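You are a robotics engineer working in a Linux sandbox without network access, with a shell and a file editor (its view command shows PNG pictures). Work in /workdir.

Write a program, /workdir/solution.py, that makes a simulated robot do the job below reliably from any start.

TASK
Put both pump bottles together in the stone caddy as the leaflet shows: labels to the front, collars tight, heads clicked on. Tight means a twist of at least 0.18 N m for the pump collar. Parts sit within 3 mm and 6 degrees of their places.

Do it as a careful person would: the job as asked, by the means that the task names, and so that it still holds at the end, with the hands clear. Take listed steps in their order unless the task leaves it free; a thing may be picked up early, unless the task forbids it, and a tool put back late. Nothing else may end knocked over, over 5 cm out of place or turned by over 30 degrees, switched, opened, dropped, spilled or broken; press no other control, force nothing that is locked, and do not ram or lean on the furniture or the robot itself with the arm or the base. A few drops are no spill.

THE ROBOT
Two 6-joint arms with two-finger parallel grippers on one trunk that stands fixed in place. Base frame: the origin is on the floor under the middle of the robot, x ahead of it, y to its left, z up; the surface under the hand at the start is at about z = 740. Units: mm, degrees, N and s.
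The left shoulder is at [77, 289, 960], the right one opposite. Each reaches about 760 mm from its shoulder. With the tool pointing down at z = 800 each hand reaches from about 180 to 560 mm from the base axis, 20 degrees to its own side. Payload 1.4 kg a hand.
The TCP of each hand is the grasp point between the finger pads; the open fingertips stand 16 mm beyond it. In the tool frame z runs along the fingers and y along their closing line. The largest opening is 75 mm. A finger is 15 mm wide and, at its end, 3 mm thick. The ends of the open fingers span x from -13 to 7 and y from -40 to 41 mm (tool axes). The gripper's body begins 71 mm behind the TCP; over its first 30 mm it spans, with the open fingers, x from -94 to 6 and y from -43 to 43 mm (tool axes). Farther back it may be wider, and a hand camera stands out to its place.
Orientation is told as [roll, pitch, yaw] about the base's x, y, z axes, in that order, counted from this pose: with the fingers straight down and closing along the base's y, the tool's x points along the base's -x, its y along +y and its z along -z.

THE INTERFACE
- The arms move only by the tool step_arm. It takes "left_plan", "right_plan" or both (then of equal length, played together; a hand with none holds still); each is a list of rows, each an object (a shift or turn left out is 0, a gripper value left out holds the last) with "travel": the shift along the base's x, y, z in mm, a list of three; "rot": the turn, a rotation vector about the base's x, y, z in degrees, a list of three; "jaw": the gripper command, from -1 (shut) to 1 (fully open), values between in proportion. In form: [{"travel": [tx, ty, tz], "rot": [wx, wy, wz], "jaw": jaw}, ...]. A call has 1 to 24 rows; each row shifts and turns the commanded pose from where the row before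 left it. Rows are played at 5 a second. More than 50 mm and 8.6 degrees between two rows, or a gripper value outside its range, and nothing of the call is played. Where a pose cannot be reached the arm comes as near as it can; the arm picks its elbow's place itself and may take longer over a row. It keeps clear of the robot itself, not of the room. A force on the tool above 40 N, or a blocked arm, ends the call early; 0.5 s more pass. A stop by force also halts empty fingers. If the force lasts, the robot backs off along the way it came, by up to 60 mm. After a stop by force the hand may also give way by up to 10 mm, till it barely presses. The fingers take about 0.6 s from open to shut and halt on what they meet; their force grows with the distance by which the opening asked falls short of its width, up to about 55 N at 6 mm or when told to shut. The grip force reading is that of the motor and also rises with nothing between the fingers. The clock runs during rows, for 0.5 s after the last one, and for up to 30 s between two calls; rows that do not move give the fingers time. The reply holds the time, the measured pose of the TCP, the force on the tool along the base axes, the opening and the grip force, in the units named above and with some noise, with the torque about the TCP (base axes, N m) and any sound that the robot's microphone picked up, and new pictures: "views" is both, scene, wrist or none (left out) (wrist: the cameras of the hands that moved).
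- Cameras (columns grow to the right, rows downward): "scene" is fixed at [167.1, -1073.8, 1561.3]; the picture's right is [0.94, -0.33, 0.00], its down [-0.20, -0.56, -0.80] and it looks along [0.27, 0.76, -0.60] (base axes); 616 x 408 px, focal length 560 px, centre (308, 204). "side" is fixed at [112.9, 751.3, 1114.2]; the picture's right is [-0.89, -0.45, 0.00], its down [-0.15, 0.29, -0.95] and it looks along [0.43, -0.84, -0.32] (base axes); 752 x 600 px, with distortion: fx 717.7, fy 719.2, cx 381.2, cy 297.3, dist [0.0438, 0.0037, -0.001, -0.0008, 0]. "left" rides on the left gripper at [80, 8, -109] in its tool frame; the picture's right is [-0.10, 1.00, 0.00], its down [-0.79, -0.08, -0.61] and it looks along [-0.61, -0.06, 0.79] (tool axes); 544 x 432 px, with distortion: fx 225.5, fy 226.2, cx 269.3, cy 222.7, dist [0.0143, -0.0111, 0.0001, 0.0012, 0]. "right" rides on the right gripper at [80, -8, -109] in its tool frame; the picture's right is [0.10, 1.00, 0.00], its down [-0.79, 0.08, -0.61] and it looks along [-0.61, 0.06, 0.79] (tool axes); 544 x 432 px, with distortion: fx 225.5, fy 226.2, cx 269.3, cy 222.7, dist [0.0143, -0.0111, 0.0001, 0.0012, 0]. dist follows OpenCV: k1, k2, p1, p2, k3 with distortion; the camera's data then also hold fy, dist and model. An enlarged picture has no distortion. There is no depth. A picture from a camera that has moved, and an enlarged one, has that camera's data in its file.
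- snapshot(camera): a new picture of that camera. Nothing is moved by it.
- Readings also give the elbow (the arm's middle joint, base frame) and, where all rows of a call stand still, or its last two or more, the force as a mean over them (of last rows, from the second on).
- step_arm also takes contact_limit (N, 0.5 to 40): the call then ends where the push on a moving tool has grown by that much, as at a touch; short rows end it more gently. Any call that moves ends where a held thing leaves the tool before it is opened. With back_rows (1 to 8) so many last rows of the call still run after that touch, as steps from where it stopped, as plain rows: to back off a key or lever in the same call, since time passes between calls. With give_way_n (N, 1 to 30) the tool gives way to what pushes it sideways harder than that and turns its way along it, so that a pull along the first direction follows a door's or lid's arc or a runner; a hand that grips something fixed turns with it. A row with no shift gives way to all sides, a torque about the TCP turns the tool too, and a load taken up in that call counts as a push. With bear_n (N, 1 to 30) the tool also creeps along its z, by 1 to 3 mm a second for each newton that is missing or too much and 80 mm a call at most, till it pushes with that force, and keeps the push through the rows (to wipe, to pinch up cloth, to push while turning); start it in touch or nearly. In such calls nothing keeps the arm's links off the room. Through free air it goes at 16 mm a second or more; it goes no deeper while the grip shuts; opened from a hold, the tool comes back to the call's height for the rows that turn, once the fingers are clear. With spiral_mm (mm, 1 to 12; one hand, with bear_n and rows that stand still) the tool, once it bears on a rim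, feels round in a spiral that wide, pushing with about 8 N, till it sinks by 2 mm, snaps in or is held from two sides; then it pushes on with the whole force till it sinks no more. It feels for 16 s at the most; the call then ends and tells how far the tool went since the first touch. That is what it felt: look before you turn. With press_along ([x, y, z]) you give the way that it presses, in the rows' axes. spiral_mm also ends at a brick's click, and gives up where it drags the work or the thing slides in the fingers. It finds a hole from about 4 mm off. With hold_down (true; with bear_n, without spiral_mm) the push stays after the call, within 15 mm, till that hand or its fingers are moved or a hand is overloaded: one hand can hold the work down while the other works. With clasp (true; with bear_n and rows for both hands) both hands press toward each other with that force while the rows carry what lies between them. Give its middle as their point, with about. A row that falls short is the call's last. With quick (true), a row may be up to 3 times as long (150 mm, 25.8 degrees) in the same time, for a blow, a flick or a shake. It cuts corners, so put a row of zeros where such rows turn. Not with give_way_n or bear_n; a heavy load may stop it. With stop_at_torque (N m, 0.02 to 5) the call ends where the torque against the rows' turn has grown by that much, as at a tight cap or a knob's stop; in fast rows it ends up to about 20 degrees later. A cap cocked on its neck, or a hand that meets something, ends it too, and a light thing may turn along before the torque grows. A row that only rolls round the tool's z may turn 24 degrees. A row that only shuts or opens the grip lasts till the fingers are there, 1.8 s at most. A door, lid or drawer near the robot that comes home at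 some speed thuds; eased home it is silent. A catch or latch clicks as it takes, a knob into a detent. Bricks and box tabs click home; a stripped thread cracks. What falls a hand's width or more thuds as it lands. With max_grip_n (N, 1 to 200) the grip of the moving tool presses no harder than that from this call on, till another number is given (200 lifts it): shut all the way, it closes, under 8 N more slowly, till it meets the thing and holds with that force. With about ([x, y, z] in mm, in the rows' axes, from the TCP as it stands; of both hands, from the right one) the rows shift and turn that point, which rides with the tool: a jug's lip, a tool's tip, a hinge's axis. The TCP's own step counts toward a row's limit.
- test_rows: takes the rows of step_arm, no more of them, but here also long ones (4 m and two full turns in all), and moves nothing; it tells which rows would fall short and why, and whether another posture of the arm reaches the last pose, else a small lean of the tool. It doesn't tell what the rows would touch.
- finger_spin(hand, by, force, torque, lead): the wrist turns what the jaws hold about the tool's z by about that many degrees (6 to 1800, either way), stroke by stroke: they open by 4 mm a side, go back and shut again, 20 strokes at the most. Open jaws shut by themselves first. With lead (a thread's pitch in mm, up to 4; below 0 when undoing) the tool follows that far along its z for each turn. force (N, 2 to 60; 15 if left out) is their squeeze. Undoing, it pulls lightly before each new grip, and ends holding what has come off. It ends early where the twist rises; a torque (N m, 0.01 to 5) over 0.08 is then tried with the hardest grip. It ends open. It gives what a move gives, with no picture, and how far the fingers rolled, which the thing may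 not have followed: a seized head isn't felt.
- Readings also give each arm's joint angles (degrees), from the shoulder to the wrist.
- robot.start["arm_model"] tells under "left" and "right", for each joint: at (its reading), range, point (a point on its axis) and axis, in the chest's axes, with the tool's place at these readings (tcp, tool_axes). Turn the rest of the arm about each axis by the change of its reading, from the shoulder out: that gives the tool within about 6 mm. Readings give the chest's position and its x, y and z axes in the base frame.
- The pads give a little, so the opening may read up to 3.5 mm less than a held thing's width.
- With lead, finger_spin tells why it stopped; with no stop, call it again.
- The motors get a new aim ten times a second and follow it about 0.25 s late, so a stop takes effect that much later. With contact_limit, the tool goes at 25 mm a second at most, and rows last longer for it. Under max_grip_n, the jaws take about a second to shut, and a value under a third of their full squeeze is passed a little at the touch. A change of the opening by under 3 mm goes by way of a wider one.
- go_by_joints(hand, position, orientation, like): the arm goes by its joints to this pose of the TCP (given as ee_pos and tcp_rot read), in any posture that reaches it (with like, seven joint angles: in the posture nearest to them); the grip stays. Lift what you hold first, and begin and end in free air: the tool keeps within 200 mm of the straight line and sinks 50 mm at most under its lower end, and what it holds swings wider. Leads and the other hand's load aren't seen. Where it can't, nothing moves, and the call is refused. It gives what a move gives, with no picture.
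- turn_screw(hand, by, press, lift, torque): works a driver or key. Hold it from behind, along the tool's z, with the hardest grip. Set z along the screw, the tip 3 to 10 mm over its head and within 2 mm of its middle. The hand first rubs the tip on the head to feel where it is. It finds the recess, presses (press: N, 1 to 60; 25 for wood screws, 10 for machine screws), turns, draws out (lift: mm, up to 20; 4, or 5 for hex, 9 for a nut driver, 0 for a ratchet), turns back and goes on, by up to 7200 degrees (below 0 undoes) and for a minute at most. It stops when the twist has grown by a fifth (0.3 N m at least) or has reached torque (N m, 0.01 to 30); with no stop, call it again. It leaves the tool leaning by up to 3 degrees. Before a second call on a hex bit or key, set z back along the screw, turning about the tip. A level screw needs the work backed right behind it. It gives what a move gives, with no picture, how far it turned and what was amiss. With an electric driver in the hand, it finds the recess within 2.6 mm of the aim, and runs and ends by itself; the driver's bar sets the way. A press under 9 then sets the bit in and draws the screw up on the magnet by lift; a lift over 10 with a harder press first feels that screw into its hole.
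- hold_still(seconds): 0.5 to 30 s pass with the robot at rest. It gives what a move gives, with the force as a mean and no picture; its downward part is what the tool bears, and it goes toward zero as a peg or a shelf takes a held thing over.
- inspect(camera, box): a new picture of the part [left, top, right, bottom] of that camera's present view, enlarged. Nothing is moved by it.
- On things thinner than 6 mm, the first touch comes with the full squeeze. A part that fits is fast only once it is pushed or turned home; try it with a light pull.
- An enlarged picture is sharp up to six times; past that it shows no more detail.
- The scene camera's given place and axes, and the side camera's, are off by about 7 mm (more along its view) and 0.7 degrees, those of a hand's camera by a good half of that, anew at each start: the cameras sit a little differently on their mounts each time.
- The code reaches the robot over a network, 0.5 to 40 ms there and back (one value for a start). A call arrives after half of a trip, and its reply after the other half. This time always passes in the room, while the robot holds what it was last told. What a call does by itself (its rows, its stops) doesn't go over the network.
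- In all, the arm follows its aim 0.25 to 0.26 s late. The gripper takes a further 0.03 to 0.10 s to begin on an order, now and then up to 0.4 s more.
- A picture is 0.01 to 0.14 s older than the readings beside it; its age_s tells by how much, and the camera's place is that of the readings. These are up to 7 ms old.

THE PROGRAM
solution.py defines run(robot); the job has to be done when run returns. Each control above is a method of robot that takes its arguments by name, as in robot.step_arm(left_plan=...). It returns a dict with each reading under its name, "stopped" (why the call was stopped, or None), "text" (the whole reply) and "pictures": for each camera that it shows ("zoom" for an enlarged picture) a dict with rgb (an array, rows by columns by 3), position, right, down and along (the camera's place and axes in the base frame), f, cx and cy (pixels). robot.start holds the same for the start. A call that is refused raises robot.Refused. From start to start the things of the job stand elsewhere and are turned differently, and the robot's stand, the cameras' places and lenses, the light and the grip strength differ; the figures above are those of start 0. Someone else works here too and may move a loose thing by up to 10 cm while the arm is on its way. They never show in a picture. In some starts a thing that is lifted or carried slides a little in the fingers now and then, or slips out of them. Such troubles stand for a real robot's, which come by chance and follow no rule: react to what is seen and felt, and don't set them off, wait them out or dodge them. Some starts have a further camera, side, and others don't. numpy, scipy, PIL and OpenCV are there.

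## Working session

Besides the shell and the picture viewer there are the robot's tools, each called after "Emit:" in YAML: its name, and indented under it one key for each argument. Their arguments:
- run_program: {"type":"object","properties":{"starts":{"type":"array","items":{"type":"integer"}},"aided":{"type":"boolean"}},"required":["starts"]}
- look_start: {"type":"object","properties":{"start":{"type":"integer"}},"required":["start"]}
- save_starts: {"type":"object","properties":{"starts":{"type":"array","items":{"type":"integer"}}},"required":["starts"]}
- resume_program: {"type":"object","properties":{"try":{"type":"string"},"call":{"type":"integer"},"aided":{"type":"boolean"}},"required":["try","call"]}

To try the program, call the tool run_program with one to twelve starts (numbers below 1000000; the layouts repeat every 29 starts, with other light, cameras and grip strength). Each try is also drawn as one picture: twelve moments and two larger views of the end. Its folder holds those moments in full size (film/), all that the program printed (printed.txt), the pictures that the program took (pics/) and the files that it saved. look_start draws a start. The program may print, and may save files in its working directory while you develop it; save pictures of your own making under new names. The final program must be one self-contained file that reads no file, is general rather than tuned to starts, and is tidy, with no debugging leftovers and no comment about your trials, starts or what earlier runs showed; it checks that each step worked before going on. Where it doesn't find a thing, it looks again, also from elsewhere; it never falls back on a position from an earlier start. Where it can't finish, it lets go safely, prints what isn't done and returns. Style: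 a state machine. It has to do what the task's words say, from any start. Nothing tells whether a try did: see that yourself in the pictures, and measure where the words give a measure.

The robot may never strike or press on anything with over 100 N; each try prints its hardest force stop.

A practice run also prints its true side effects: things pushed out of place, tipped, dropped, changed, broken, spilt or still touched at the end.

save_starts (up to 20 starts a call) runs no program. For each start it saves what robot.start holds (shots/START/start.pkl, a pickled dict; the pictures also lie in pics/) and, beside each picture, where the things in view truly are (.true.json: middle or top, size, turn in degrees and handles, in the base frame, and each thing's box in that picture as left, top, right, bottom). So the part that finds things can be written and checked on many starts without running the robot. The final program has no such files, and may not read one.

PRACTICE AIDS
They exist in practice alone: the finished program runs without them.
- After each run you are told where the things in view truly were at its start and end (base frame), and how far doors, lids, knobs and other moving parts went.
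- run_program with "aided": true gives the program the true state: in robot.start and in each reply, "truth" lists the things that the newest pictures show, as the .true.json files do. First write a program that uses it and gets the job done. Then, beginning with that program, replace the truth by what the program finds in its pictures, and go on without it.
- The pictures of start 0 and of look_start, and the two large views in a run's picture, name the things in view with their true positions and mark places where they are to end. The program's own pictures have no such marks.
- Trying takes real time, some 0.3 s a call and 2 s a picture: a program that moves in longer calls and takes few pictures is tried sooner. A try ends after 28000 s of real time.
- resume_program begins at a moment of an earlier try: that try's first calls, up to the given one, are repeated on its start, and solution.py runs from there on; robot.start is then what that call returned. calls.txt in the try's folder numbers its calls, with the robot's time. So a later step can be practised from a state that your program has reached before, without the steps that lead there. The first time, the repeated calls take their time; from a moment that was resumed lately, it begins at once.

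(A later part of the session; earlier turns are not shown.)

View /workdir/tmp/a.png

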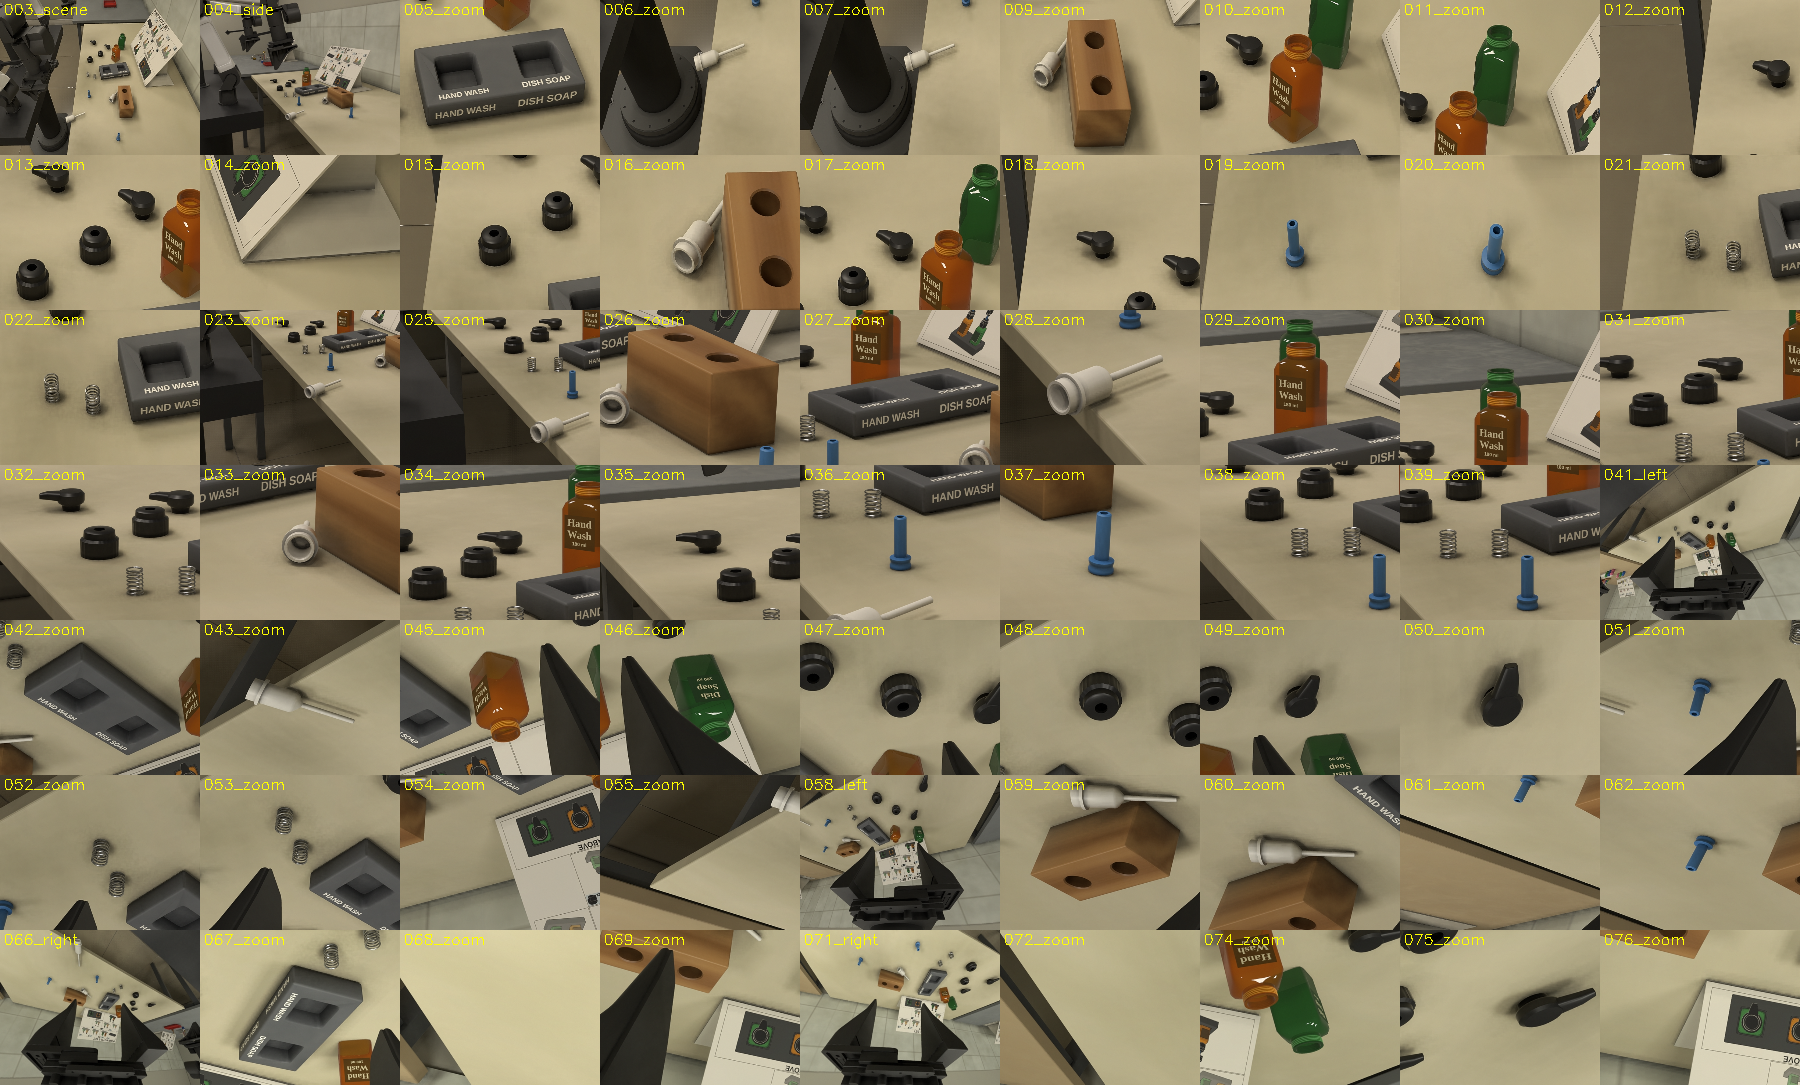

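View /workdir/runs/060_start290021/film.png

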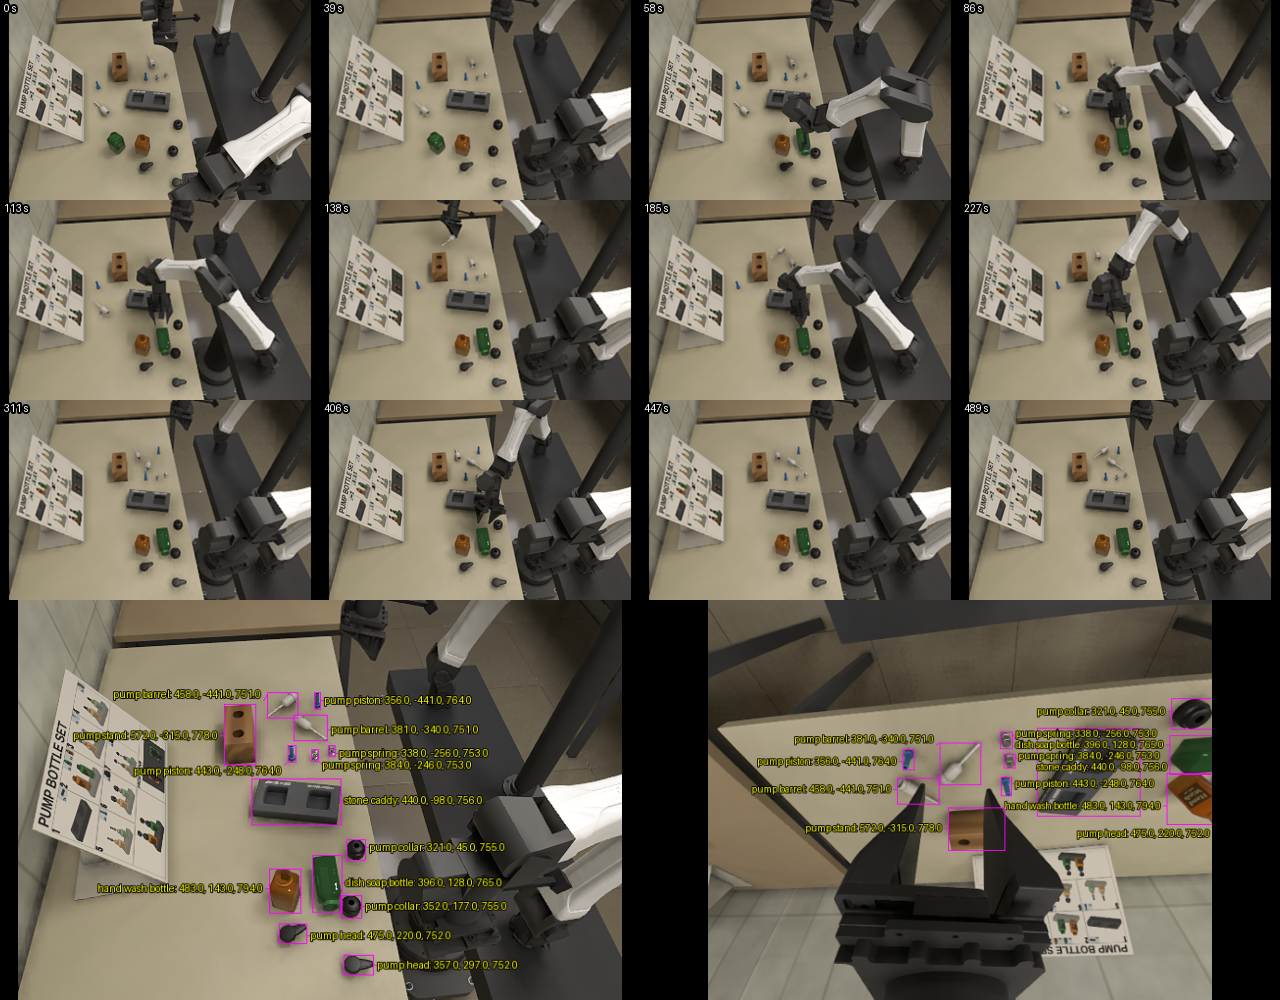

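Emit:
run_program:
  starts: [290004,290021]
  aided: true

```text
start 290004: the program ran to its end; ended at 410 s after 339 calls; force stops 0; side effects: fp dish is still touched; picture: runs/061_start290004/film.png
truly, at the start (base frame, mm): stone caddy middle [581.0, 34.0, 756.0], turned 9.0 degrees; hand wash bottle middle [604.0, 161.0, 794.0], turned -51.0 degrees; pump barrel middle [346.0, -279.0, 753.0], turned -69.0 degrees; pump spring middle [446.0, -7.0, 753.0], turned 123.0 degrees; pump piston middle [569.0, -388.0, 764.0], turned -22.0 degrees; dish soap bottle middle [664.0, 295.0, 794.0], turned -113.0 degrees; pump barrel middle [574.0, -148.0, 752.0], turned -34.0 degrees; pump spring middle [398.0, 11.0, 753.0], turned 81.0 degrees; pump piston middle [414.0, -152.0, 764.0], turned -177.0 degrees; pump collar middle [488.0, 213.0, 755.0], turned 12.0 degrees; pump head middle [546.0, 296.0, 752.0], turned -126.0 degrees; pump collar middle [407.0, 152.0, 755.0], turned -14.0 degrees; pump head middle [425.0, 356.0, 752.0], turned -111.0 degrees; pump stand middle [622.0, -215.0, 778.0], turned -90.0 degrees
truly, at the end (base frame, mm): stone caddy middle [581.0, 34.0, 756.0], turned 9.0 degrees; hand wash bottle middle [530.0, 26.0, 802.0], turned 9.0 degrees; pump barrel middle [346.0, -279.0, 753.0], turned -69.0 degrees; pump spring middle [446.0, -7.0, 753.0], turned 123.0 degrees; pump piston middle [569.0, -388.0, 764.0], turned -22.0 degrees; dish soap bottle middle [189.0, -5.0, 102.0], turned -33.0 degrees; pump barrel middle [574.0, -148.0, 752.0], turned -34.0 degrees; pump spring middle [398.0, 11.0, 753.0], turned 81.0 degrees; pump piston middle [414.0, -152.0, 764.0], turned -177.0 degrees; pump collar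 middle [488.0, 213.0, 755.0], turned 12.0 degrees; pump head middle [546.0, 296.0, 752.0], turned -126.0 degrees; pump collar middle [407.0, 152.0, 755.0], turned -14.0 degrees; pump head middle [425.0, 356.0, 752.0], turned -111.0 degrees
Setback in set_down: the green did not stay where it was put.
Not done: the barrel is not in place on the amber side; the spring is not in place on the amber side; the piston is not in place on the amber side; the collar is not in place on the amber side; the head is not in place on the amber side; the bottle is not in place on the green side; the barrel is not in place on the green side; the spring is not in place on the green side; the piston is not in place on the green side; the collar is not in place on the green side; the head is not in place on the green side.

start 290021: the program ran to its end; ended at 734 s after 587 calls; force stops 0; side effects: none; picture: runs/061_start290021/film.png
truly, at the start (base frame, mm): stone caddy middle [440.0, -98.0, 756.0], turned -13.0 degrees; hand wash bottle middle [483.0, 143.0, 794.0], turned -23.0 degrees; pump barrel middle [667.0, -86.0, 752.0], turned -140.0 degrees; pump spring middle [384.0, -246.0, 753.0], turned -135.0 degrees; pump piston middle [443.0, -248.0, 764.0], turned -131.0 degrees; dish soap bottle middle [589.0, 122.0, 794.0], turned -133.0 degrees; pump barrel middle [408.0, -379.0, 752.0], turned -167.0 degrees; pump spring middle [338.0, -256.0, 753.0], turned -129.0 degrees; pump piston middle [686.0, -215.0, 764.0], turned -64.0 degrees; pump collar middle [321.0, 45.0, 755.0], turned -75.0 degrees; pump head middle [475.0, 220.0, 752.0], turned -73.0 degrees; pump collar middle [360.0, 167.0, 755.0], turned -92.0 degrees; pump head middle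 [357.0, 297.0, 752.0], turned -94.0 degrees; pump stand middle [572.0, -315.0, 778.0], turned -90.0 degrees
truly, at the end (base frame, mm): stone caddy middle [440.0, -98.0, 756.0], turned -13.0 degrees; hand wash bottle middle [390.0, -86.0, 802.0], turned -14.0 degrees; pump barrel middle [390.0, -86.0, 815.0], turned 104.0 degrees; pump spring middle [492.0, -109.0, 843.0], turned -13.0 degrees; pump piston middle [492.0, -109.0, 880.0], turned -167.0 degrees; dish soap bottle middle [491.0, -110.0, 802.0], turned -14.0 degrees; pump barrel middle [492.0, -109.0, 815.0], turned 53.0 degrees; pump spring middle [389.0, -87.0, 843.0], turned -125.0 degrees; pump piston middle [389.0, -86.0, 880.0], turned -77.0 degrees; pump collar middle [491.0, -110.0, 858.0], turned -70.0 degrees; pump head middle [387.0, -96.0, 906.0], turned -13.0 degrees; pump collar middle [390.0, -86.0, 858.0], turned -126.0 degrees; pump head middle [489.0, -119.0, 906.0], turned -13.0 degrees; pump stand middle [572.0, -315.0, 778.0], turned -90.0 degrees
Both pump bottles are put together.
```

```bash
cd /workdir; ls; ls src; wc -l src/*; grep -E "KNOWN|MOVE|SETBACK|rough" runs/061_start290004/log.txt | head -80
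```

```text
dev
exp
old
pics
runs
shots
solution.py
src
start0
tmp
00_head.py
10_shapes.py
20_vision.py
30_arm.py
40_belief.py
45_scene.py
50_rig.py
55_plan.py
60_find.py
70_job.py
   112 src/00_head.py
   243 src/10_shapes.py
   269 src/20_vision.py
   107 src/30_arm.py
   267 src/40_belief.py
   148 src/45_scene.py
   330 src/50_rig.py
   397 src/55_plan.py
   329 src/60_find.py
   568 src/70_job.py
  2770 total
[5 t4 c5]    rough caddy m1.00 s1.00 r1
[6 t4 c5]    rough caddy m0.20 s0.98 r1
[6 t4 c5]    rough collar m0.27 s0.82 r0
[7 t4 c6]    rough stand m0.98 s1.00 r1
[8 t4 c6]    rough amber m0.97 s1.00 r1
[9 t4 c6]    rough green m0.94 s0.82 r4
[10 t4 c6]    rough head m0.18 s1.00 r5
[10 t4 c6]    rough collar m0.19 s1.00 r1
[11 t4 c6]    rough collar m0.99 s1.00 r1
[12 t4 c7]    rough barrel m0.15 s1.00 r3
[13 t4 c7]    rough collar m0.99 s1.00 r0
[14 t4 c7]    rough barrel m0.93 s0.86 r3
[15 t4 c8]    rough head m0.99 s1.00 r1
[16 t4 c8]    rough head m0.96 s1.00 r5
[17 t4 c8]    rough piston m0.98 s1.00 r0
[18 t4 c8]    rough piston m0.99 s1.00 r0
[19 t4 c9]    rough spring m0.78 s1.00 r1
[20 t4 c9]    rough spring m0.77 s1.00 r1
[21 t4 c10]    rough caddy m0.66 s1.00 r1
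[22 t4 c10]    rough caddy m0.46 s1.00 r9
[22 t4 c10]    rough collar m0.00 s1.00 r0
[23 t4 c10]    rough caddy m0.92 s1.00 r1
[23 t4 c10]    rough caddy m0.92 s1.00 r1
[38 t17 c12]    rough caddy m1.00 s1.00 r4
[38 t17 c12]    rough caddy m1.00 s1.00 r4
[48 t17 c12]    rough barrel m0.71 s1.00 r7
[60 t29 c18]    rough caddy m0.92 s1.00 r4
[60 t29 c18]    rough caddy m0.92 s1.00 r4
[61 t29 c19]    rough head m0.17 s0.83 r2
[61 t29 c19]    rough collar m0.08 s0.62 r0
[62 t29 c19]    rough barrel m0.90 s1.00 r7
[62 t29 c19]    rough barrel m0.90 s1.00 r3
[63 t29 c20]    rough barrel m0.34 s1.00 r5
[66 t35 c22]    rough head m0.20 s0.96 r2
[66 t35 c22]    rough collar m0.06 s1.00 r0
[67 t35 c23]    rough head m0.99 s1.00 r1
[67 t35 c23]    rough head m0.99 s1.00 r1
[68 t35 c23]    rough barrel m0.27 s1.00 r6
[68 t35 c25] KNOWN {} lea[905 171]t3 cad[574  38]t3 sta[ 617 -211]t3 amb[596 166]t3 gre[656 301]t3 col[480 216]t3 col[399 155]t3 bar[ 568 -145]t3 hea[416 360]t3 hea[538 300]t3 pis[ 409 -149]t3 pis[ 566 -386]t3 spr[391  13]t3 spr[439  -3]t3 cad[ 256 -504]t2? bar[ 343 -277]t2
[68 t35 c28] MOVE green green left hold 0 cost 2.38 final False lean 66.0 from [656. 301. 794.] to [296.  -4.] pick [13. 57. 70.  8. 59. 41.]
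[88 t63 c28] SETBACK set_down the green did not stay where it was put
[99 t66 c29]    rough barrel m0.13 s1.00 r7
[100 t66 c30]    rough barrel m0.07 s1.00 r2
[103 t66 c30]    rough caddy m0.00 s1.00 r11
[103 t66 c30]    rough collar m0.20 s1.00 r1
[104 t66 c31]    rough piston m0.92 s1.00 r2
[104 t66 c31]    rough piston m0.95 s1.00 r2
[104 t66 c31] KNOWN {'green': 1} lea[905 171]t3 cad[574  38]t3 sta[ 617 -211]t3 amb[596 166]t3 col[479 217]t3 col[399 155]t3 bar[ 568 -145]t3 hea[416 360]t3 hea[537 300]t3 pis[ 409 -149]t3 pis[ 566 -385]t3 spr[391  13]t3 spr[439  -3]t3 bar[ 341 -277]t3
[107 t73 c31]    rough collar m0.31 s1.00 r0
[107 t73 c31]    rough head m0.38 s1.00 r6
[108 t73 c32]    rough barrel m0.72 s0.55 r2
[109 t73 c32] KNOWN {'green': 1} lea[905 171]t3 cad[574  38]t3 sta[ 617 -211]t3 amb[596 166]t3 col[479 217]t3 col[399 155]t3 bar[ 568 -145]t3 hea[416 360]t3 hea[537 300]t3 pis[ 409 -149]t3 pis[ 566 -385]t3 spr[391  13]t3 spr[439  -3]t3 bar[ 341 -277]t3
[113 t80 c32]    rough caddy m1.00 s0.52 r0
[113 t80 c32]    rough caddy m1.00 s0.52 r0
[114 t80 c33]    rough caddy m0.37 s0.38 r0
[115 t80 c33]    rough barrel m0.05 s0.84 r3
[116 t80 c33] KNOWN {'green': 1} lea[905 171]t3 cad[575  39]t3 sta[ 618 -211]t3 amb[597 166]t3 col[480 217]t3 col[400 155]t3 bar[ 569 -144]t3 hea[416 360]t3 hea[538 301]t3 pis[ 409 -148]t3 pis[ 566 -385]t3 spr[392  13]t3 spr[440  -3]t3 bar[ 341 -276]t3
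[119 t86 c33] KNOWN {'green': 1} lea[905 171]t3 cad[575  39]t3 sta[ 618 -211]t3 amb[597 166]t3 col[480 217]t3 col[400 155]t3 bar[ 569 -144]t3 hea[416 360]t3 hea[538 301]t3 pis[ 409 -148]t3 pis[ 566 -385]t3 spr[392  13]t3 spr[440  -3]t3 bar[ 341 -276]t3
[119 t86 c33] KNOWN {'green': 1} lea[905 171]t3 cad[575  39]t3 sta[ 618 -211]t3 amb[597 166]t3 col[480 217]t3 col[400 155]t3 bar[ 569 -144]t3 hea[416 360]t3 hea[538 301]t3 pis[ 409 -148]t3 pis[ 566 -385]t3 spr[392  13]t3 spr[440  -3]t3 bar[ 341 -276]t3
[127 t99 c36]    rough barrel m0.27 s1.00 r9
[127 t99 c36] KNOWN {'green': 1} lea[905 171]t3 cad[575  39]t3 sta[ 618 -211]t3 amb[597 166]t3 col[480 217]t3 col[400 155]t3 bar[ 569 -145]t3 hea[416 360]t3 hea[538 301]t3 pis[ 409 -148]t3 pis[ 566 -385]t3 spr[391  13]t3 spr[439  -3]t3 bar[ 341 -276]t3
[131 t106 c36]    rough stand m1.00 s0.69 r1
[131 t106 c36]    rough stand m1.00 s0.69 r1
[133 t106 c37]    rough barrel m0.23 s1.00 r3
[133 t106 c37] KNOWN {'green': 1} lea[905 171]t3 cad[575  39]t3 sta[ 618 -211]t3 amb[597 166]t3 col[480 217]t3 col[400 155]t3 bar[ 569 -145]t3 hea[416 360]t3 hea[538 301]t3 pis[ 409 -148]t3 pis[ 566 -385]t3 spr[392  13]t3 spr[439  -3]t3 bar[ 341 -276]t3
[137 t115 c37]    rough collar m0.14 s0.71 r0
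[137 t115 c37]    rough head m0.11 s0.95 r4
[138 t115 c38]    rough barrel m0.15 s1.00 r2
[138 t115 c38] KNOWN {'green': 1} lea[905 171]t3 cad[575  39]t3 sta[ 618 -211]t3 amb[597 166]t3 col[480 217]t3 col[400 155]t3 bar[ 569 -145]t3 hea[416 360]t3 hea[538 301]t3 pis[ 409 -148]t3 pis[ 566 -385]t3 spr[392  13]t3 spr[439  -3]t3 bar[ 341 -276]t3
[142 t124 c38]    rough barrel m0.17 s1.00 r6
[142 t124 c38] KNOWN {'green': 1} lea[905 171]t3 cad[575  39]t3 sta[ 618 -211]t3 amb[597 166]t3 col[480 217]t3 col[400 155]t3 bar[ 569 -145]t3 hea[416 360]t3 hea[538 301]t3 pis[ 409 -148]t3 pis[ 566 -385]t3 spr[392  13]t3 spr[439  -3]t3 bar[ 341 -276]t3
[142 t124 c38] KNOWN {'green': 1} lea[905 171]t3 cad[575  39]t3 sta[ 618 -211]t3 amb[597 166]t3 col[480 217]t3 col[400 155]t3 bar[ 569 -145]t3 hea[416 360]t3 hea[538 301]t3 pis[ 409 -148]t3 pis[ 566 -385]t3 spr[392  13]t3 spr[439  -3]t3 bar[ 341 -276]t3
[149 t134 c41] KNOWN {'green': 1} lea[905 171]t3 cad[575  38]t3 sta[ 618 -211]t3 amb[597 166]t3 col[480 217]t3 col[400 155]t3 bar[ 569 -145]t3 hea[416 360]t3 hea[538 301]t3 pis[ 409 -149]t3 pis[ 566 -385]t3 spr[391  13]t3 spr[439  -3]t3 bar[ 341 -277]t3
[149 t134 c42] MOVE amber amber left hold 0 cost 0.61 final True lean 42.0 from [597. 166. 794.] to [524.  30.] pick [-7. 49. 69. 31. 36. 47.]
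[188 t170 c44]    rough collar m0.23 s1.00 r0
[188 t170 c44]    rough head m0.18 s0.97 r4
[189 t170 c44]    rough barrel m0.15 s1.00 r2
[189 t170 c44] KNOWN {'green': 1} lea[905 171]t3 cad[575  38]t3 sta[ 618 -211]t3 col[480 217]t3 col[399 155]t3 bar[ 569 -145]t3 hea[416 360]t3 hea[538 301]t3 pis[ 409 -149]t3 pis[ 566 -386]t3 spr[391  13]t3 spr[439  -3]t3 bar[ 341 -277]t3
[191 t173 c45] KNOWN {'green': 1} lea[905 171]t3 cad[575  38]t3 sta[ 618 -211]t3 col[480 217]t3 col[399 155]t3 bar[ 569 -145]t3 hea[416 360]t3 hea[538 301]t3 pis[ 409 -149]t3 pis[ 566 -386]t3 spr[391  13]t3 spr[439  -3]t3 bar[ 341 -277]t3
[195 t176 c47] KNOWN {'green': 1} lea[905 171]t3 cad[575  38]t3 sta[ 618 -211]t3 col[480 217]t3 col[399 155]t3 bar[ 569 -145]t3 hea[416 360]t3 hea[538 301]t3 pis[ 409 -149]t3 pis[ 566 -386]t3 spr[391  13]t3 spr[439  -3]t3 bar[ 341 -277]t3
```

```bash
cd /workdir; cat src/55_plan.py
```

```text
# ---------------------------------------------------------------------------- planning

# A way to hold a thing: the height and the width at which it is gripped, the squeeze, how far the fingertips reach
# past that point, how much wider the fingers open, and how far the closing line may turn away from its x axis.
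# A rough hold closes level, however the thing lies, at y in its frame; it only serves to get it out of a corner.
Hold = namedtuple("Hold", "height width force depth room skew rough y", defaults=[8, 14, 90, False, 0])
BOTTLE_HOLDS = [Hold(103.5, 34, 55), Hold(102, 34, 55, 5, 10), Hold(102, 34, 55, 8, 34, rough=True),
                Hold(48, 50, 55, 4, 14, rough=True), Hold(22, 50, 55, 4, 14, rough=True)]

# The first hold is the usual one, the others are for tight places. The stand is taken by its two holes.
HOLDS = {
    "amber": BOTTLE_HOLDS,
    "green": BOTTLE_HOLDS,
    "barrel": [Hold(96, 32.4, 50), Hold(96, 32.4, 50, 5, 10), Hold(76, 26.1, 50, 5, 10), Hold(46, 5.7, 50, 6, 12),
               Hold(25, 5.7, 50, 5, 12), Hold(9, 5.7, 50, 4, 12), Hold(12, 5.7, 50, 3, 24, rough=True),
               Hold(82, 26.1, 50, 8, 36, rough=True)],
    "spring": [Hold(22, 16.8, 10), Hold(22, 16.8, 10, 5, 10), Hold(23.5, 16.8, 10, 3.5, 10),
               Hold(13, 16.8, 4, 6, 22, rough=True)],
    "piston": [Hold(35, 11.2, 25), Hold(42, 11.2, 25, 6, 10), Hold(5, 19.3, 25, 6, 10),
               Hold(24, 11.2, 15, 5, 48, rough=True)],
    "collar": [Hold(13, 41.4, 30), Hold(13, 41.4, 30, 5, 10), Hold(13, 41.4, 20, 8, 18, rough=True)],
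    "head": [Hold(18, 34, 55, 8, 14, 30), Hold(18, 34, 55, 8, 10, 45), Hold(14, 34, 55, 7, 10, 45),
             Hold(14, 34, 20, 8, 16, rough=True), Hold(15, 34, 20, 8, 36, rough=True, y=-9)],
    "stand": [Hold(75, 50.5, 200, 8, 16.5, 0)],
}

# Heights of a part's foot above that of its bottle: when it is clear of what it goes into, when it meets the
# narrowest place on its way, when it is let go, and when it has come to rest. Then what it goes into, counted
# from the caddy up. A piston with no spring under it sinks to SUNK_HEIGHT.
Fitting = namedtuple("Fitting", "clear gate release seat host")
FITTINGS = {
    "amber": Fitting(24, 24, 0, 0, 0),
    "green": Fitting(24, 24, 0, 0, 0),
    "barrel": Fitting(108, 48, 25, 14, 1),
    "spring": Fitting(120, 120, 110, 82, 2),
    "piston": Fitting(120, 120, 109, 108, 2),
    "collar": Fitting(156, 131, 101.5, 101.5, 4),
    "head": Fitting(156, 156, 152, 144.6, 4),
}
SUNK_HEIGHT = 82.0
TOPPLING = {"head": [(0.55, -0.835, 0), (-0.55, -0.835, 0)]}  # set down on its spout, a head falls on its side
FACING = BOTTLES + ("head",)
GRIP_TURNS, GRIP_LEANS = np.meshgrid(np.arange(0, 360, 6.0), np.r_[-156:157:6, 56, 58, 63], indexing="ij")
HOVER, SKIM = 40.0, 15.0
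TRAVEL_ROOM = 28.0
JOINT_LEVERS = np.array([8.0, 8, 6, 4, 3, 2])
EASY, AWKWARD = 6.0, 9.0
HANDY_PLACES = [(380, -300), (380, 300), (330, 0), (460, -400), (460, 380), (440, -540)]

# Grips are tool poses in the thing's frame. A final move takes the thing to its place in a bottle or the caddy.
Picks = namedtuple("Picks", "arm hold grips costs")
Move = namedtuple("Move", "cost arm thing hold grip goal final")


@functools.lru_cache
def approaches(depth):
    """The closing line crosses the z axis at each turn, and the fingers lean about that line."""
    pad = shift(depth - FINGER_FRONT - 0.5, 0, depth - FINGER[0, 0])
    return spin(Z, GRIP_TURNS + 90) @ TOOL_DOWN @ spin(Y, -GRIP_LEANS) @ pad


def grips(hold, placed):
    return shift(0, hold.y, hold.height) @ (inv(pose(placed)) if hold.rough else np.eye(4)) @ approaches(hold.depth)


def poor_view(grip):
    """The cost of how badly the hand's camera sees the foot of a thing in this grip."""
    lean = np.degrees(np.arctan2(-grip[..., Z, X], -grip[..., Z, Z]))
    return ((lean - 20) / 50) ** 2 + 4 * np.exp(-((lean + 33) / 18) ** 2)


def shortfall(value, comfortable, least):
    """A cost that rises from nothing at a comfortable value to one at the least that will do."""
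    return np.where(value < least, np.inf, (np.maximum(comfortable - value, 0) / (comfortable - least)) ** 2)


def cheapest(moves):
    return min((move for move in moves if move and np.isfinite(move.cost)), key=lambda move: move.cost, default=None)


class Planner:
    """Chooses grips, places and ways.

    Table holds two corners of the part of it that may be used. Unrest adds chance to the costs, so that a grip
    that failed is not tried over and over.
    """

    def __init__(self, scene):
        self.scene, self.random = scene, np.random.default_rng(0)
        self.table, self.unrest = None, 0.0

    def strain(self, arm, tools, lift, gap, obstacles):
        """How near the arm comes to its limits, to obstacles and to the resting hand at each tool pose and above it.

        An open fingertip may brush the table, which the soft arm gives way to.
        """
        joints = arm.joints_for(np.array([aloft(tools, height) for height in (0, lift / 2, lift)]))
        tips = place_balls(tools, hand_balls(round(gap))[:TIP_BALLS])
        cost = 4 * shortfall(arm.leeway(joints).min(0), 20, 2)
        cost += 3 * shortfall((tips[..., 2] - tips[..., 3]).min(-1) - TABLE, 4, -3.5)
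        able = np.isfinite(cost)
        if able.any():
            balls, other = arm.balls(joints[:, able], gap), self.scene.other(arm)
            obstacles = obstacles + [other.berth(other.rest)]
            cost[able] += shortfall(self.scene.distances(balls[..., :TIP_BALLS, :], obstacles, 0).min((0, 2)), 5, 0.5)
            cost[able] += 4 * shortfall(self.scene.distances(balls[..., TIP_BALLS:, :], obstacles).min((0, 2)), 10, 1)
        return cost

    def room(self, arm):
        """How far the empty arm is from the nearest thing."""
        return self.scene.distances(arm.balls(arm.joints, arm.gap), self.scene.obstacles()).min()

    def screening(self, cameras, target, obstacles):
        """From nothing to one, how much the obstacles hide the target from a camera at each of these poses."""
        line = np.linspace(target, cameras[..., :3, 3], 16, axis=-2)
        room = self.scene.distances(np.concatenate([line, 0 * line[..., :1]], -1), obstacles, 0).min(-1)
        return np.clip(0.4 - room / 16, 0, 1)

    def grip_costs(self, arm, thing, hold, placed, obstacles, lift=HOVER):
        tools = placed @ grips(hold, placed)
        allowed = (abs(wrap(2 * GRIP_TURNS)) <= 2 * hold.skew) & (tools[..., Z, Z] < 0.3)
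        cost, itself = np.where(allowed, 0, np.inf), [(placed, thing.blocks)]
        if thing.kind == "stand":
            cost, itself = cost + 8 * shortfall(28 - abs(GRIP_LEANS - 21), 22, 0), []
        cost[allowed] += self.strain(arm, tools[allowed], lift, hold.width + hold.room, obstacles + itself)
        able = np.isfinite(cost)
        cameras = np.array([aloft(tools[able], height) for height in (0, HOVER)]) @ arm.camera.local
        cost[able] += 1.5 * self.screening(cameras, apply(placed, [0, 0, hold.height]), obstacles).sum(0)
        for waves in (GRIP_LEANS / 20, 4 * GRIP_TURNS * DEG):
            cost += self.unrest * (1 + np.sin(waves + self.random.uniform(0, 2 * math.pi))) / 2
        return cost + 4 * tools[..., Z, Y] ** 2 + (wrap(2 * GRIP_TURNS) / 80) ** 2 * (hold.skew < 90)

    def picks(self, thing, placed, obstacles, holds):
        """The grips that can take the thing from a pose; of a round thing, only the best at each lean."""
        found = []
        for arm, hold in itertools.product(self.scene.arms, holds):
            cost = self.grip_costs(arm, thing, hold, placed, obstacles)
            cost += 1.5 * math.sqrt(HOLDS[thing.kind].index(hold)) + EASY * hold.rough
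            keep = np.isfinite(cost) & ((cost == cost.min(0)) | (thing.kind in FACING))
            if keep.any():
                found.append(Picks(arm, hold, grips(hold, placed)[keep], cost[keep]))
        return found

    def all_picks(self, thing, ignore=None):
        return self.picks(thing, thing.pose, self.scene.obstacles([thing, ignore]), HOLDS[thing.kind])

    def is_awkward(self, thing):
        """Whether the thing would be hard to take once the bottles are in the way."""
        usual = self.picks(thing, thing.pose, self.scene.lasting(), HOLDS[thing.kind][:1])
        return all(picks.costs.min() > 4 for picks in usual)

    def fitting(self, thing, picks, socket):
        """The best way to take the part to its place with one of these grips."""
        fitting = FITTINGS[thing.kind]
        goals = socket @ spin(Z, np.arange(0, 360, 360 if thing.kind in FACING else 10))
        lowered = goals @ shift(z=fitting.release)
        cost = picks.costs + poor_view(picks.grips) + self.strain(
            picks.arm, lowered[:, None] @ picks.grips, fitting.clear - fitting.release + 18,
            picks.hold.width + picks.hold.room, self.scene.obstacles([thing]))
        goal, grip = np.unravel_index(cost.argmin(), cost.shape)
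        return Move(cost[goal, grip], picks.arm, thing, picks.hold, picks.grips[grip], goals[goal], True)

    def putting(self, thing, picks, goal):
        """The best way to put the thing down at the goal with one of these grips.

        The stand is heavy for its grip, so its way should be short and close to the table. Its two ends look
        alike, so it is never turned far enough for them to be mixed up.
        """
        arm, hold, all_grips, cost = picks
        cost = cost + self.strain(arm, goal @ all_grips, HOVER, hold.width + hold.room, self.scene.obstacles([thing]))
        grip = all_grips[cost.argmin()]
        if thing.kind == "stand" and cost.min() < np.inf:
            cost += norm(unscrew(inv(goal) @ thing.pose)) / 200 + EASY * (self.skim(arm, thing, grip, goal) is None)
            cost += 4 * shortfall(90 - self.scene.stand_turn(goal), 55, 20)
        return Move(cost.min(), arm, thing, hold, grip, goal, False)

    def rocking(self, stand, all_picks, goal):
        """The best way to put the stand at the goal; where need be it is set on an edge, to rock onto its foot."""
        moves = []
        for tilt in range(-20, 21, 4):
            attitude = spin(Z, heading(goal[:3, X])) @ spin(X, tilt)
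            placed = resting("stand", attitude, goal[:3, 3] + apply(attitude, stand.shape.middle))
            moves += [self.putting(stand, picks._replace(costs=picks.costs + abs(tilt) / 2), placed)
                      for picks in all_picks]
        return cheapest(moves)

    def homeward(self, stand, home, urgent):
        """The best way to put the stand back; if there is none and it is urgent, to a place from which there is."""
        all_picks, obstacles = self.all_picks(stand), self.scene.obstacles([stand])
        stops = (place for place in self.free_places(stand, stand.pose, [])
                 if self.rocking(stand, self.picks(stand, place, obstacles, HOLDS["stand"]), home))
        direct = self.rocking(stand, all_picks, home)
        if direct or not urgent:
            return direct
        return cheapest(self.putting(stand, picks, place) for place in stops for picks in all_picks)

    def skim(self, arm, thing, grip, goal):
        """Postures that take a thing straight to the goal just above the table; None if that way is not free."""
        start, end = (placed @ shift(*thing.shape.middle) for placed in (thing.pose, goal))
        middles = [start @ screw(part * unscrew(inv(start) @ end)) for part in np.linspace(0, 1, 16)]
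        way = np.array([resting(thing.kind, middle, middle[:3, 3], TABLE + SKIM) for middle in middles])
        obstacles = self.scene.obstacles([thing])
        room = self.scene.distances(place_balls(way, thing.balls), obstacles, 0).min(1)
        able = self.strain(arm, way @ grip, 0, FULL_GAP, obstacles).max() < np.inf
        return arm.joints_for(way @ grip) if able and room.min() > min(10, room[0] - 1, room[-1] - 1) else None

    def free_places(self, thing, attitude, keep_off):
        """Poses on the table, in several parts of it and at several turns, with room around them."""
        (near, right), (_, left) = self.table
        wishes = HANDY_PLACES + [thing.middle[:2]] * (thing.kind == "stand")
        spots = box(np.arange(near, max(601, wishes[-1][0]), 20), np.arange(right, left, 20), [0])
        obstacles = self.scene.obstacles([thing]) + self.scene.lasting() + keep_off
        for turn in range(0, 360, 30):
            placed = resting(thing.kind, spin(Z, turn) @ attitude, np.zeros(2))
            points = spots[:, None] + apply(placed, thing.balls[:, :3])
            room = np.min([block_distance(apply(inv(frame), points), block) - thing.balls[:, 3]
                           for frame, blocks in obstacles for block in blocks], axis=(0, 2))
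            cramped = 200 * shortfall(room, 60, 12) + 100 * shortfall(points[..., 0].min(1) - near, 40, 0)
            if np.isfinite(cramped).any():
                for spot in {np.argmin(cramped + norm(spots[:, :2] - wish, axis=1)) for wish in wishes}:
                    yield shift(*spots[spot]) @ placed

    def detour(self, thing, all_picks, socket, keep_off=()):
        """The best way to put the thing down where it can be gripped anew, and taken on to the socket if given.

        Where it cannot be taken on at once, it is best put where the next grip can come nearest to its top.
        A bottle whose label is not yet found is stood up.
        """
        present, attitude = thing.settled()
        downs = RESTS[thing.kind] + TOPPLING.get(thing.kind, [])
        attitudes = [attitude] + [pose(swing(unit(down), -UP)) for down in downs if down[Z] < present[Z]]
        moves = [cheapest(self.putting(thing, picks, goal) for picks in all_picks)
                 for attitude in (attitudes if thing.is_read or socket is None else attitudes[-1:])
                 for goal in self.free_places(thing, attitude, list(keep_off))]
        best, obstacles = None, self.scene.obstacles([thing]) + self.scene.lasting()
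        for move in sorted(filter(None, moves), key=lambda each: each.cost):
            if socket is None:
                return move
            if best and move.cost + 2.5 > best.cost:
                break
            following = self.picks(thing, move.goal, obstacles, HOLDS[thing.kind][:3 if move.goal[Z, Z] < -0.9 else 1])
            onward = cheapest(self.fitting(thing, picks, socket) for picks in following)
            regrips = [(picks.costs + angle(picks.grips[:, :3, Z], -UP) / 5).min() for picks in following]
            rest = onward.cost + 1.5 if onward else min(regrips, default=50) + 2 * AWKWARD
            best = cheapest([best, move._replace(cost=move.cost + rest)])
        return best

    def onward(self, thing, all_picks, socket, due):
        """The best move with one of these grips: straight to the socket if the part is due and that is easy."""
        direct = cheapest(self.fitting(thing, picks, socket) for picks in all_picks
                          if due and thing.is_read and not picks.hold.rough)
        return direct if direct and direct.cost < EASY else cheapest([direct, self.detour(thing, all_picks, socket)])

    def clearing(self, thing, blocker):
        """The best way to move another thing out of the way, with the cost of the grip that this allows."""
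        freed = self.all_picks(thing, blocker)
        if not freed:
            return None
        arm, hold, all_grips, costs = min(freed, key=lambda picks: picks.costs.min())
        balls = arm.balls(arm.joints_for(thing.pose @ all_grips[costs.argmin()]), hold.width + hold.room)
        keep_off = [(shift(*ball[:3]), [post(ball[3], -ball[3], ball[3])]) for ball in balls if ball[3] > 11]
        move = self.detour(blocker, self.all_picks(blocker), None, keep_off)
        return move and move._replace(cost=costs.min() + 0.2 * move.cost + (blocker.kind == "stand"))

    def plan(self, thing, socket, due):
        """The next move that gets a loose part on its way."""
        picks = self.all_picks(thing)
        least = min((each.costs.min() for each in picks), default=np.inf)
        if least > EASY:
            clearing = cheapest(self.clearing(thing, other) for other in self.scene.loose()
                                if other is not thing and norm(other.middle - thing.middle) < 280)
            if clearing and clearing.cost + 2 < least:
                return clearing._replace(cost=clearing.cost + AWKWARD)
        return self.onward(thing, picks, socket, due)

    def replan(self, move, socket):
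        """The best move for the held thing as it sits in the fingers; at the worst it is put down as it hangs."""
        _, arm, thing, hold, _, goal, final = move
        picks = Picks(arm, hold, inv(thing.local)[None], np.zeros(1))
        if thing.kind == "stand":
            return (goal is not None and self.rocking(thing, [picks], goal)) or self.detour(thing, [picks], None)
        return self.onward(thing, [picks], socket, final) or cheapest(
            self.putting(thing, picks, place) for place in self.free_places(thing, TOOL_DOWN @ thing.local, []))

    def stroke(self, thing, placed):
        """The arm and the grips, in their order, for the longest easy clockwise turn of a thing about its axis.

        With them come the numbers of those grips that are best entered and left from above.
        """
        best, obstacles = (0, None, None), self.scene.obstacles([thing])
        hold, count = HOLDS[thing.kind][0], len(GRIP_TURNS)
        for arm in self.scene.arms:
            cost = self.grip_costs(arm, thing, hold, placed, obstacles, 10)
            entering = self.grip_costs(arm, thing, hold, placed, obstacles, 70)
            for first, lean in np.argwhere(cost < EASY):
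                turns = (first - np.arange(count)) % count
                worst = np.maximum.accumulate(cost[turns, lean])
                worth = np.arange(count) * np.maximum.accumulate(entering[turns, lean] < np.inf) / (
                    1 + (worst / 4) ** 2 + ((GRIP_LEANS[0, lean] - 15) / 60) ** 2)
                if worth.max() > best[0]:
                    turns = turns[:worth.argmax() + 1]
                    entries = np.flatnonzero(entering[turns, lean] < entering[turns, lean].min() + 1.5)
                    best = (worth.max(), arm, grips(hold, placed)[turns, lean], entries)
        if not best[0]:
            raise Setback(f"no hand can turn the {thing.kind}")
        return best[1:]

    def lookout(self, candidates, target, normal):
        """Of arms with postures and their costs, the best free one that sees a point on a face with this normal."""
        options, obstacles = [], self.scene.obstacles()
        screens = self.scene.obstacles([thing for thing in self.scene.known() if norm(thing.middle - target) < 1])
        for arm, joints, cost in candidates:
            cameras = arm.tool_at(joints) @ arm.camera.local
            seen, rays = apply(inv(cameras), [target])[:, 0], cameras[:, :3, 3] - target
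            cost += (angle(rays, normal) / 50) ** 2 + ((norm(rays, axis=1) - 260) / 150) ** 2
            cost += (angle(seen, (0, -0.4, 1)) / 20) ** 4 + shortfall(arm.leeway(joints), 20, 5)
            best, other = np.argsort(cost)[:80], self.scene.other(arm)
            balls = arm.balls(joints[best], FULL_GAP)
            free = self.scene.distances(balls, obstacles + [other.berth(other.rest)], TABLE + 40).min(1) > 30
            cost = cost[best] + 20 * self.screening(cameras[best], target + 0.04 * rays[best], screens)
            options += [(each, arm, posture) for each, posture in zip(cost[free], joints[best][free])]
        best = min(options, key=lambda option: option[0], default=[np.inf])
        if best[0] == np.inf:
            raise Setback("there is no place to look from")
        return best[1:]

    def viewpoint(self, target, normal=UP):
        """An arm and a posture, anywhere, from which to look at the target."""
        candidates = []
        for arm in self.scene.arms:
            joints = self.random.uniform((-50, -30, 30, 110, -60, -90), (50, 70, 140, 220, 60, 90), (4000, 6))
            joints[:, 0] += heading(target - SHOULDER[arm.name])
            joints[:, 3] -= joints[:, 1] + joints[:, 2]
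            candidates.append((arm, joints, 0))
        return self.lookout(candidates, target, normal)

    def peek(self, arm, target):
        """A posture near the arm's present one from which to look at the target."""
        steps = self.random.normal(size=(4000, 6))
        joints = arm.joints + steps * (8, 15, 20, 20, 20, 25)
        return self.lookout([(arm, joints, 0.3 * (steps ** 2).sum(1))], target, UP)[1]

    def route(self, arm, goal, gap):
        """Postures that lead to the goal clear of everything, by a road map whose edges are tested when needed."""
        cargo, other = arm.held, self.scene.other(arm)
        obstacles = self.scene.obstacles([cargo]) + [other.berth(other.joints)]
        neighbour = other.balls(other.joints, other.gap)
        neighbour = neighbour[neighbour[:, 3] > 11]
        ends = np.array([arm.joints, goal])

        def tilts(joints):
            return angle((arm.tool_at(joints) @ cargo.local)[..., :3, Z], UP)

        def room(joints):
            balls = arm.balls(joints, gap, cargo)
            big = balls[:, balls[0, :, 3] > 11][:, ::2, None]
            apart = (norm(big[..., :3] - neighbour[:, :3], axis=-1) - big[..., 3] - neighbour[:, 3]).min((1, 2))
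            free = np.minimum(self.scene.distances(balls, obstacles).min(1), apart - 20)
            if cargo and cargo.kind not in PUMP_PARTS:
                free[tilts(joints) > tilts(ends).max() + 25] = -np.inf
            return free

        def is_free(joints):
            away = norm((joints[:, None] - ends) * JOINT_LEVERS, axis=2)
            return room(joints) >= np.minimum(TRAVEL_ROOM, (end_room - 1 + 0.15 * away).min(1))

        end_room = room(ends)
        along = np.linspace(*ends, 5)
        tools = arm.tool_at(along)
        if cargo:
            upright = (tools @ cargo.local)[:, :3, Z]
            for tool, axis, wanted in zip(tools, upright, np.linspace(upright[0], upright[-1], 5)):
                tool[:3, :3] = swing(axis, wanted) @ tool[:3, :3]
        raised = arm.joints_for(np.array([shift(z=lift) @ tools for lift in (30, 70, 120, 180)])).reshape(-1, 6)
        scattered = self.random.normal(np.repeat(along, 16, 0) - (0, 15, 0, 0, 0, 0), (10, 15, 20, 20, 20, 20))
        nodes = np.vstack([raised, scattered, arm.rest])
        nodes = nodes[arm.leeway(nodes) > 1]
        nodes = np.vstack([ends, nodes[is_free(nodes)]])
        lengths = norm((nodes[:, None] - nodes) * JOINT_LEVERS, axis=2) + 60
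        tested = set()
        for _ in range(400):
            following = dijkstra(lengths, indices=1, return_predecessors=True)[1]
            if following[0] < 0:
                break
            path = [0]
            while path[-1] != 1:
                path.append(following[path[-1]])
            for a, b in zip(path, path[1:]):
                if (a, b) not in tested and not is_free(np.linspace(nodes[a], nodes[b], int(lengths[a, b] / 18))).all():
                    lengths[a, b] = lengths[b, a] = np.inf
                    break
                tested.add((a, b))
            else:
                return nodes[path[1:]]
        raise Setback(f"the {arm.name} arm has no free way")
```

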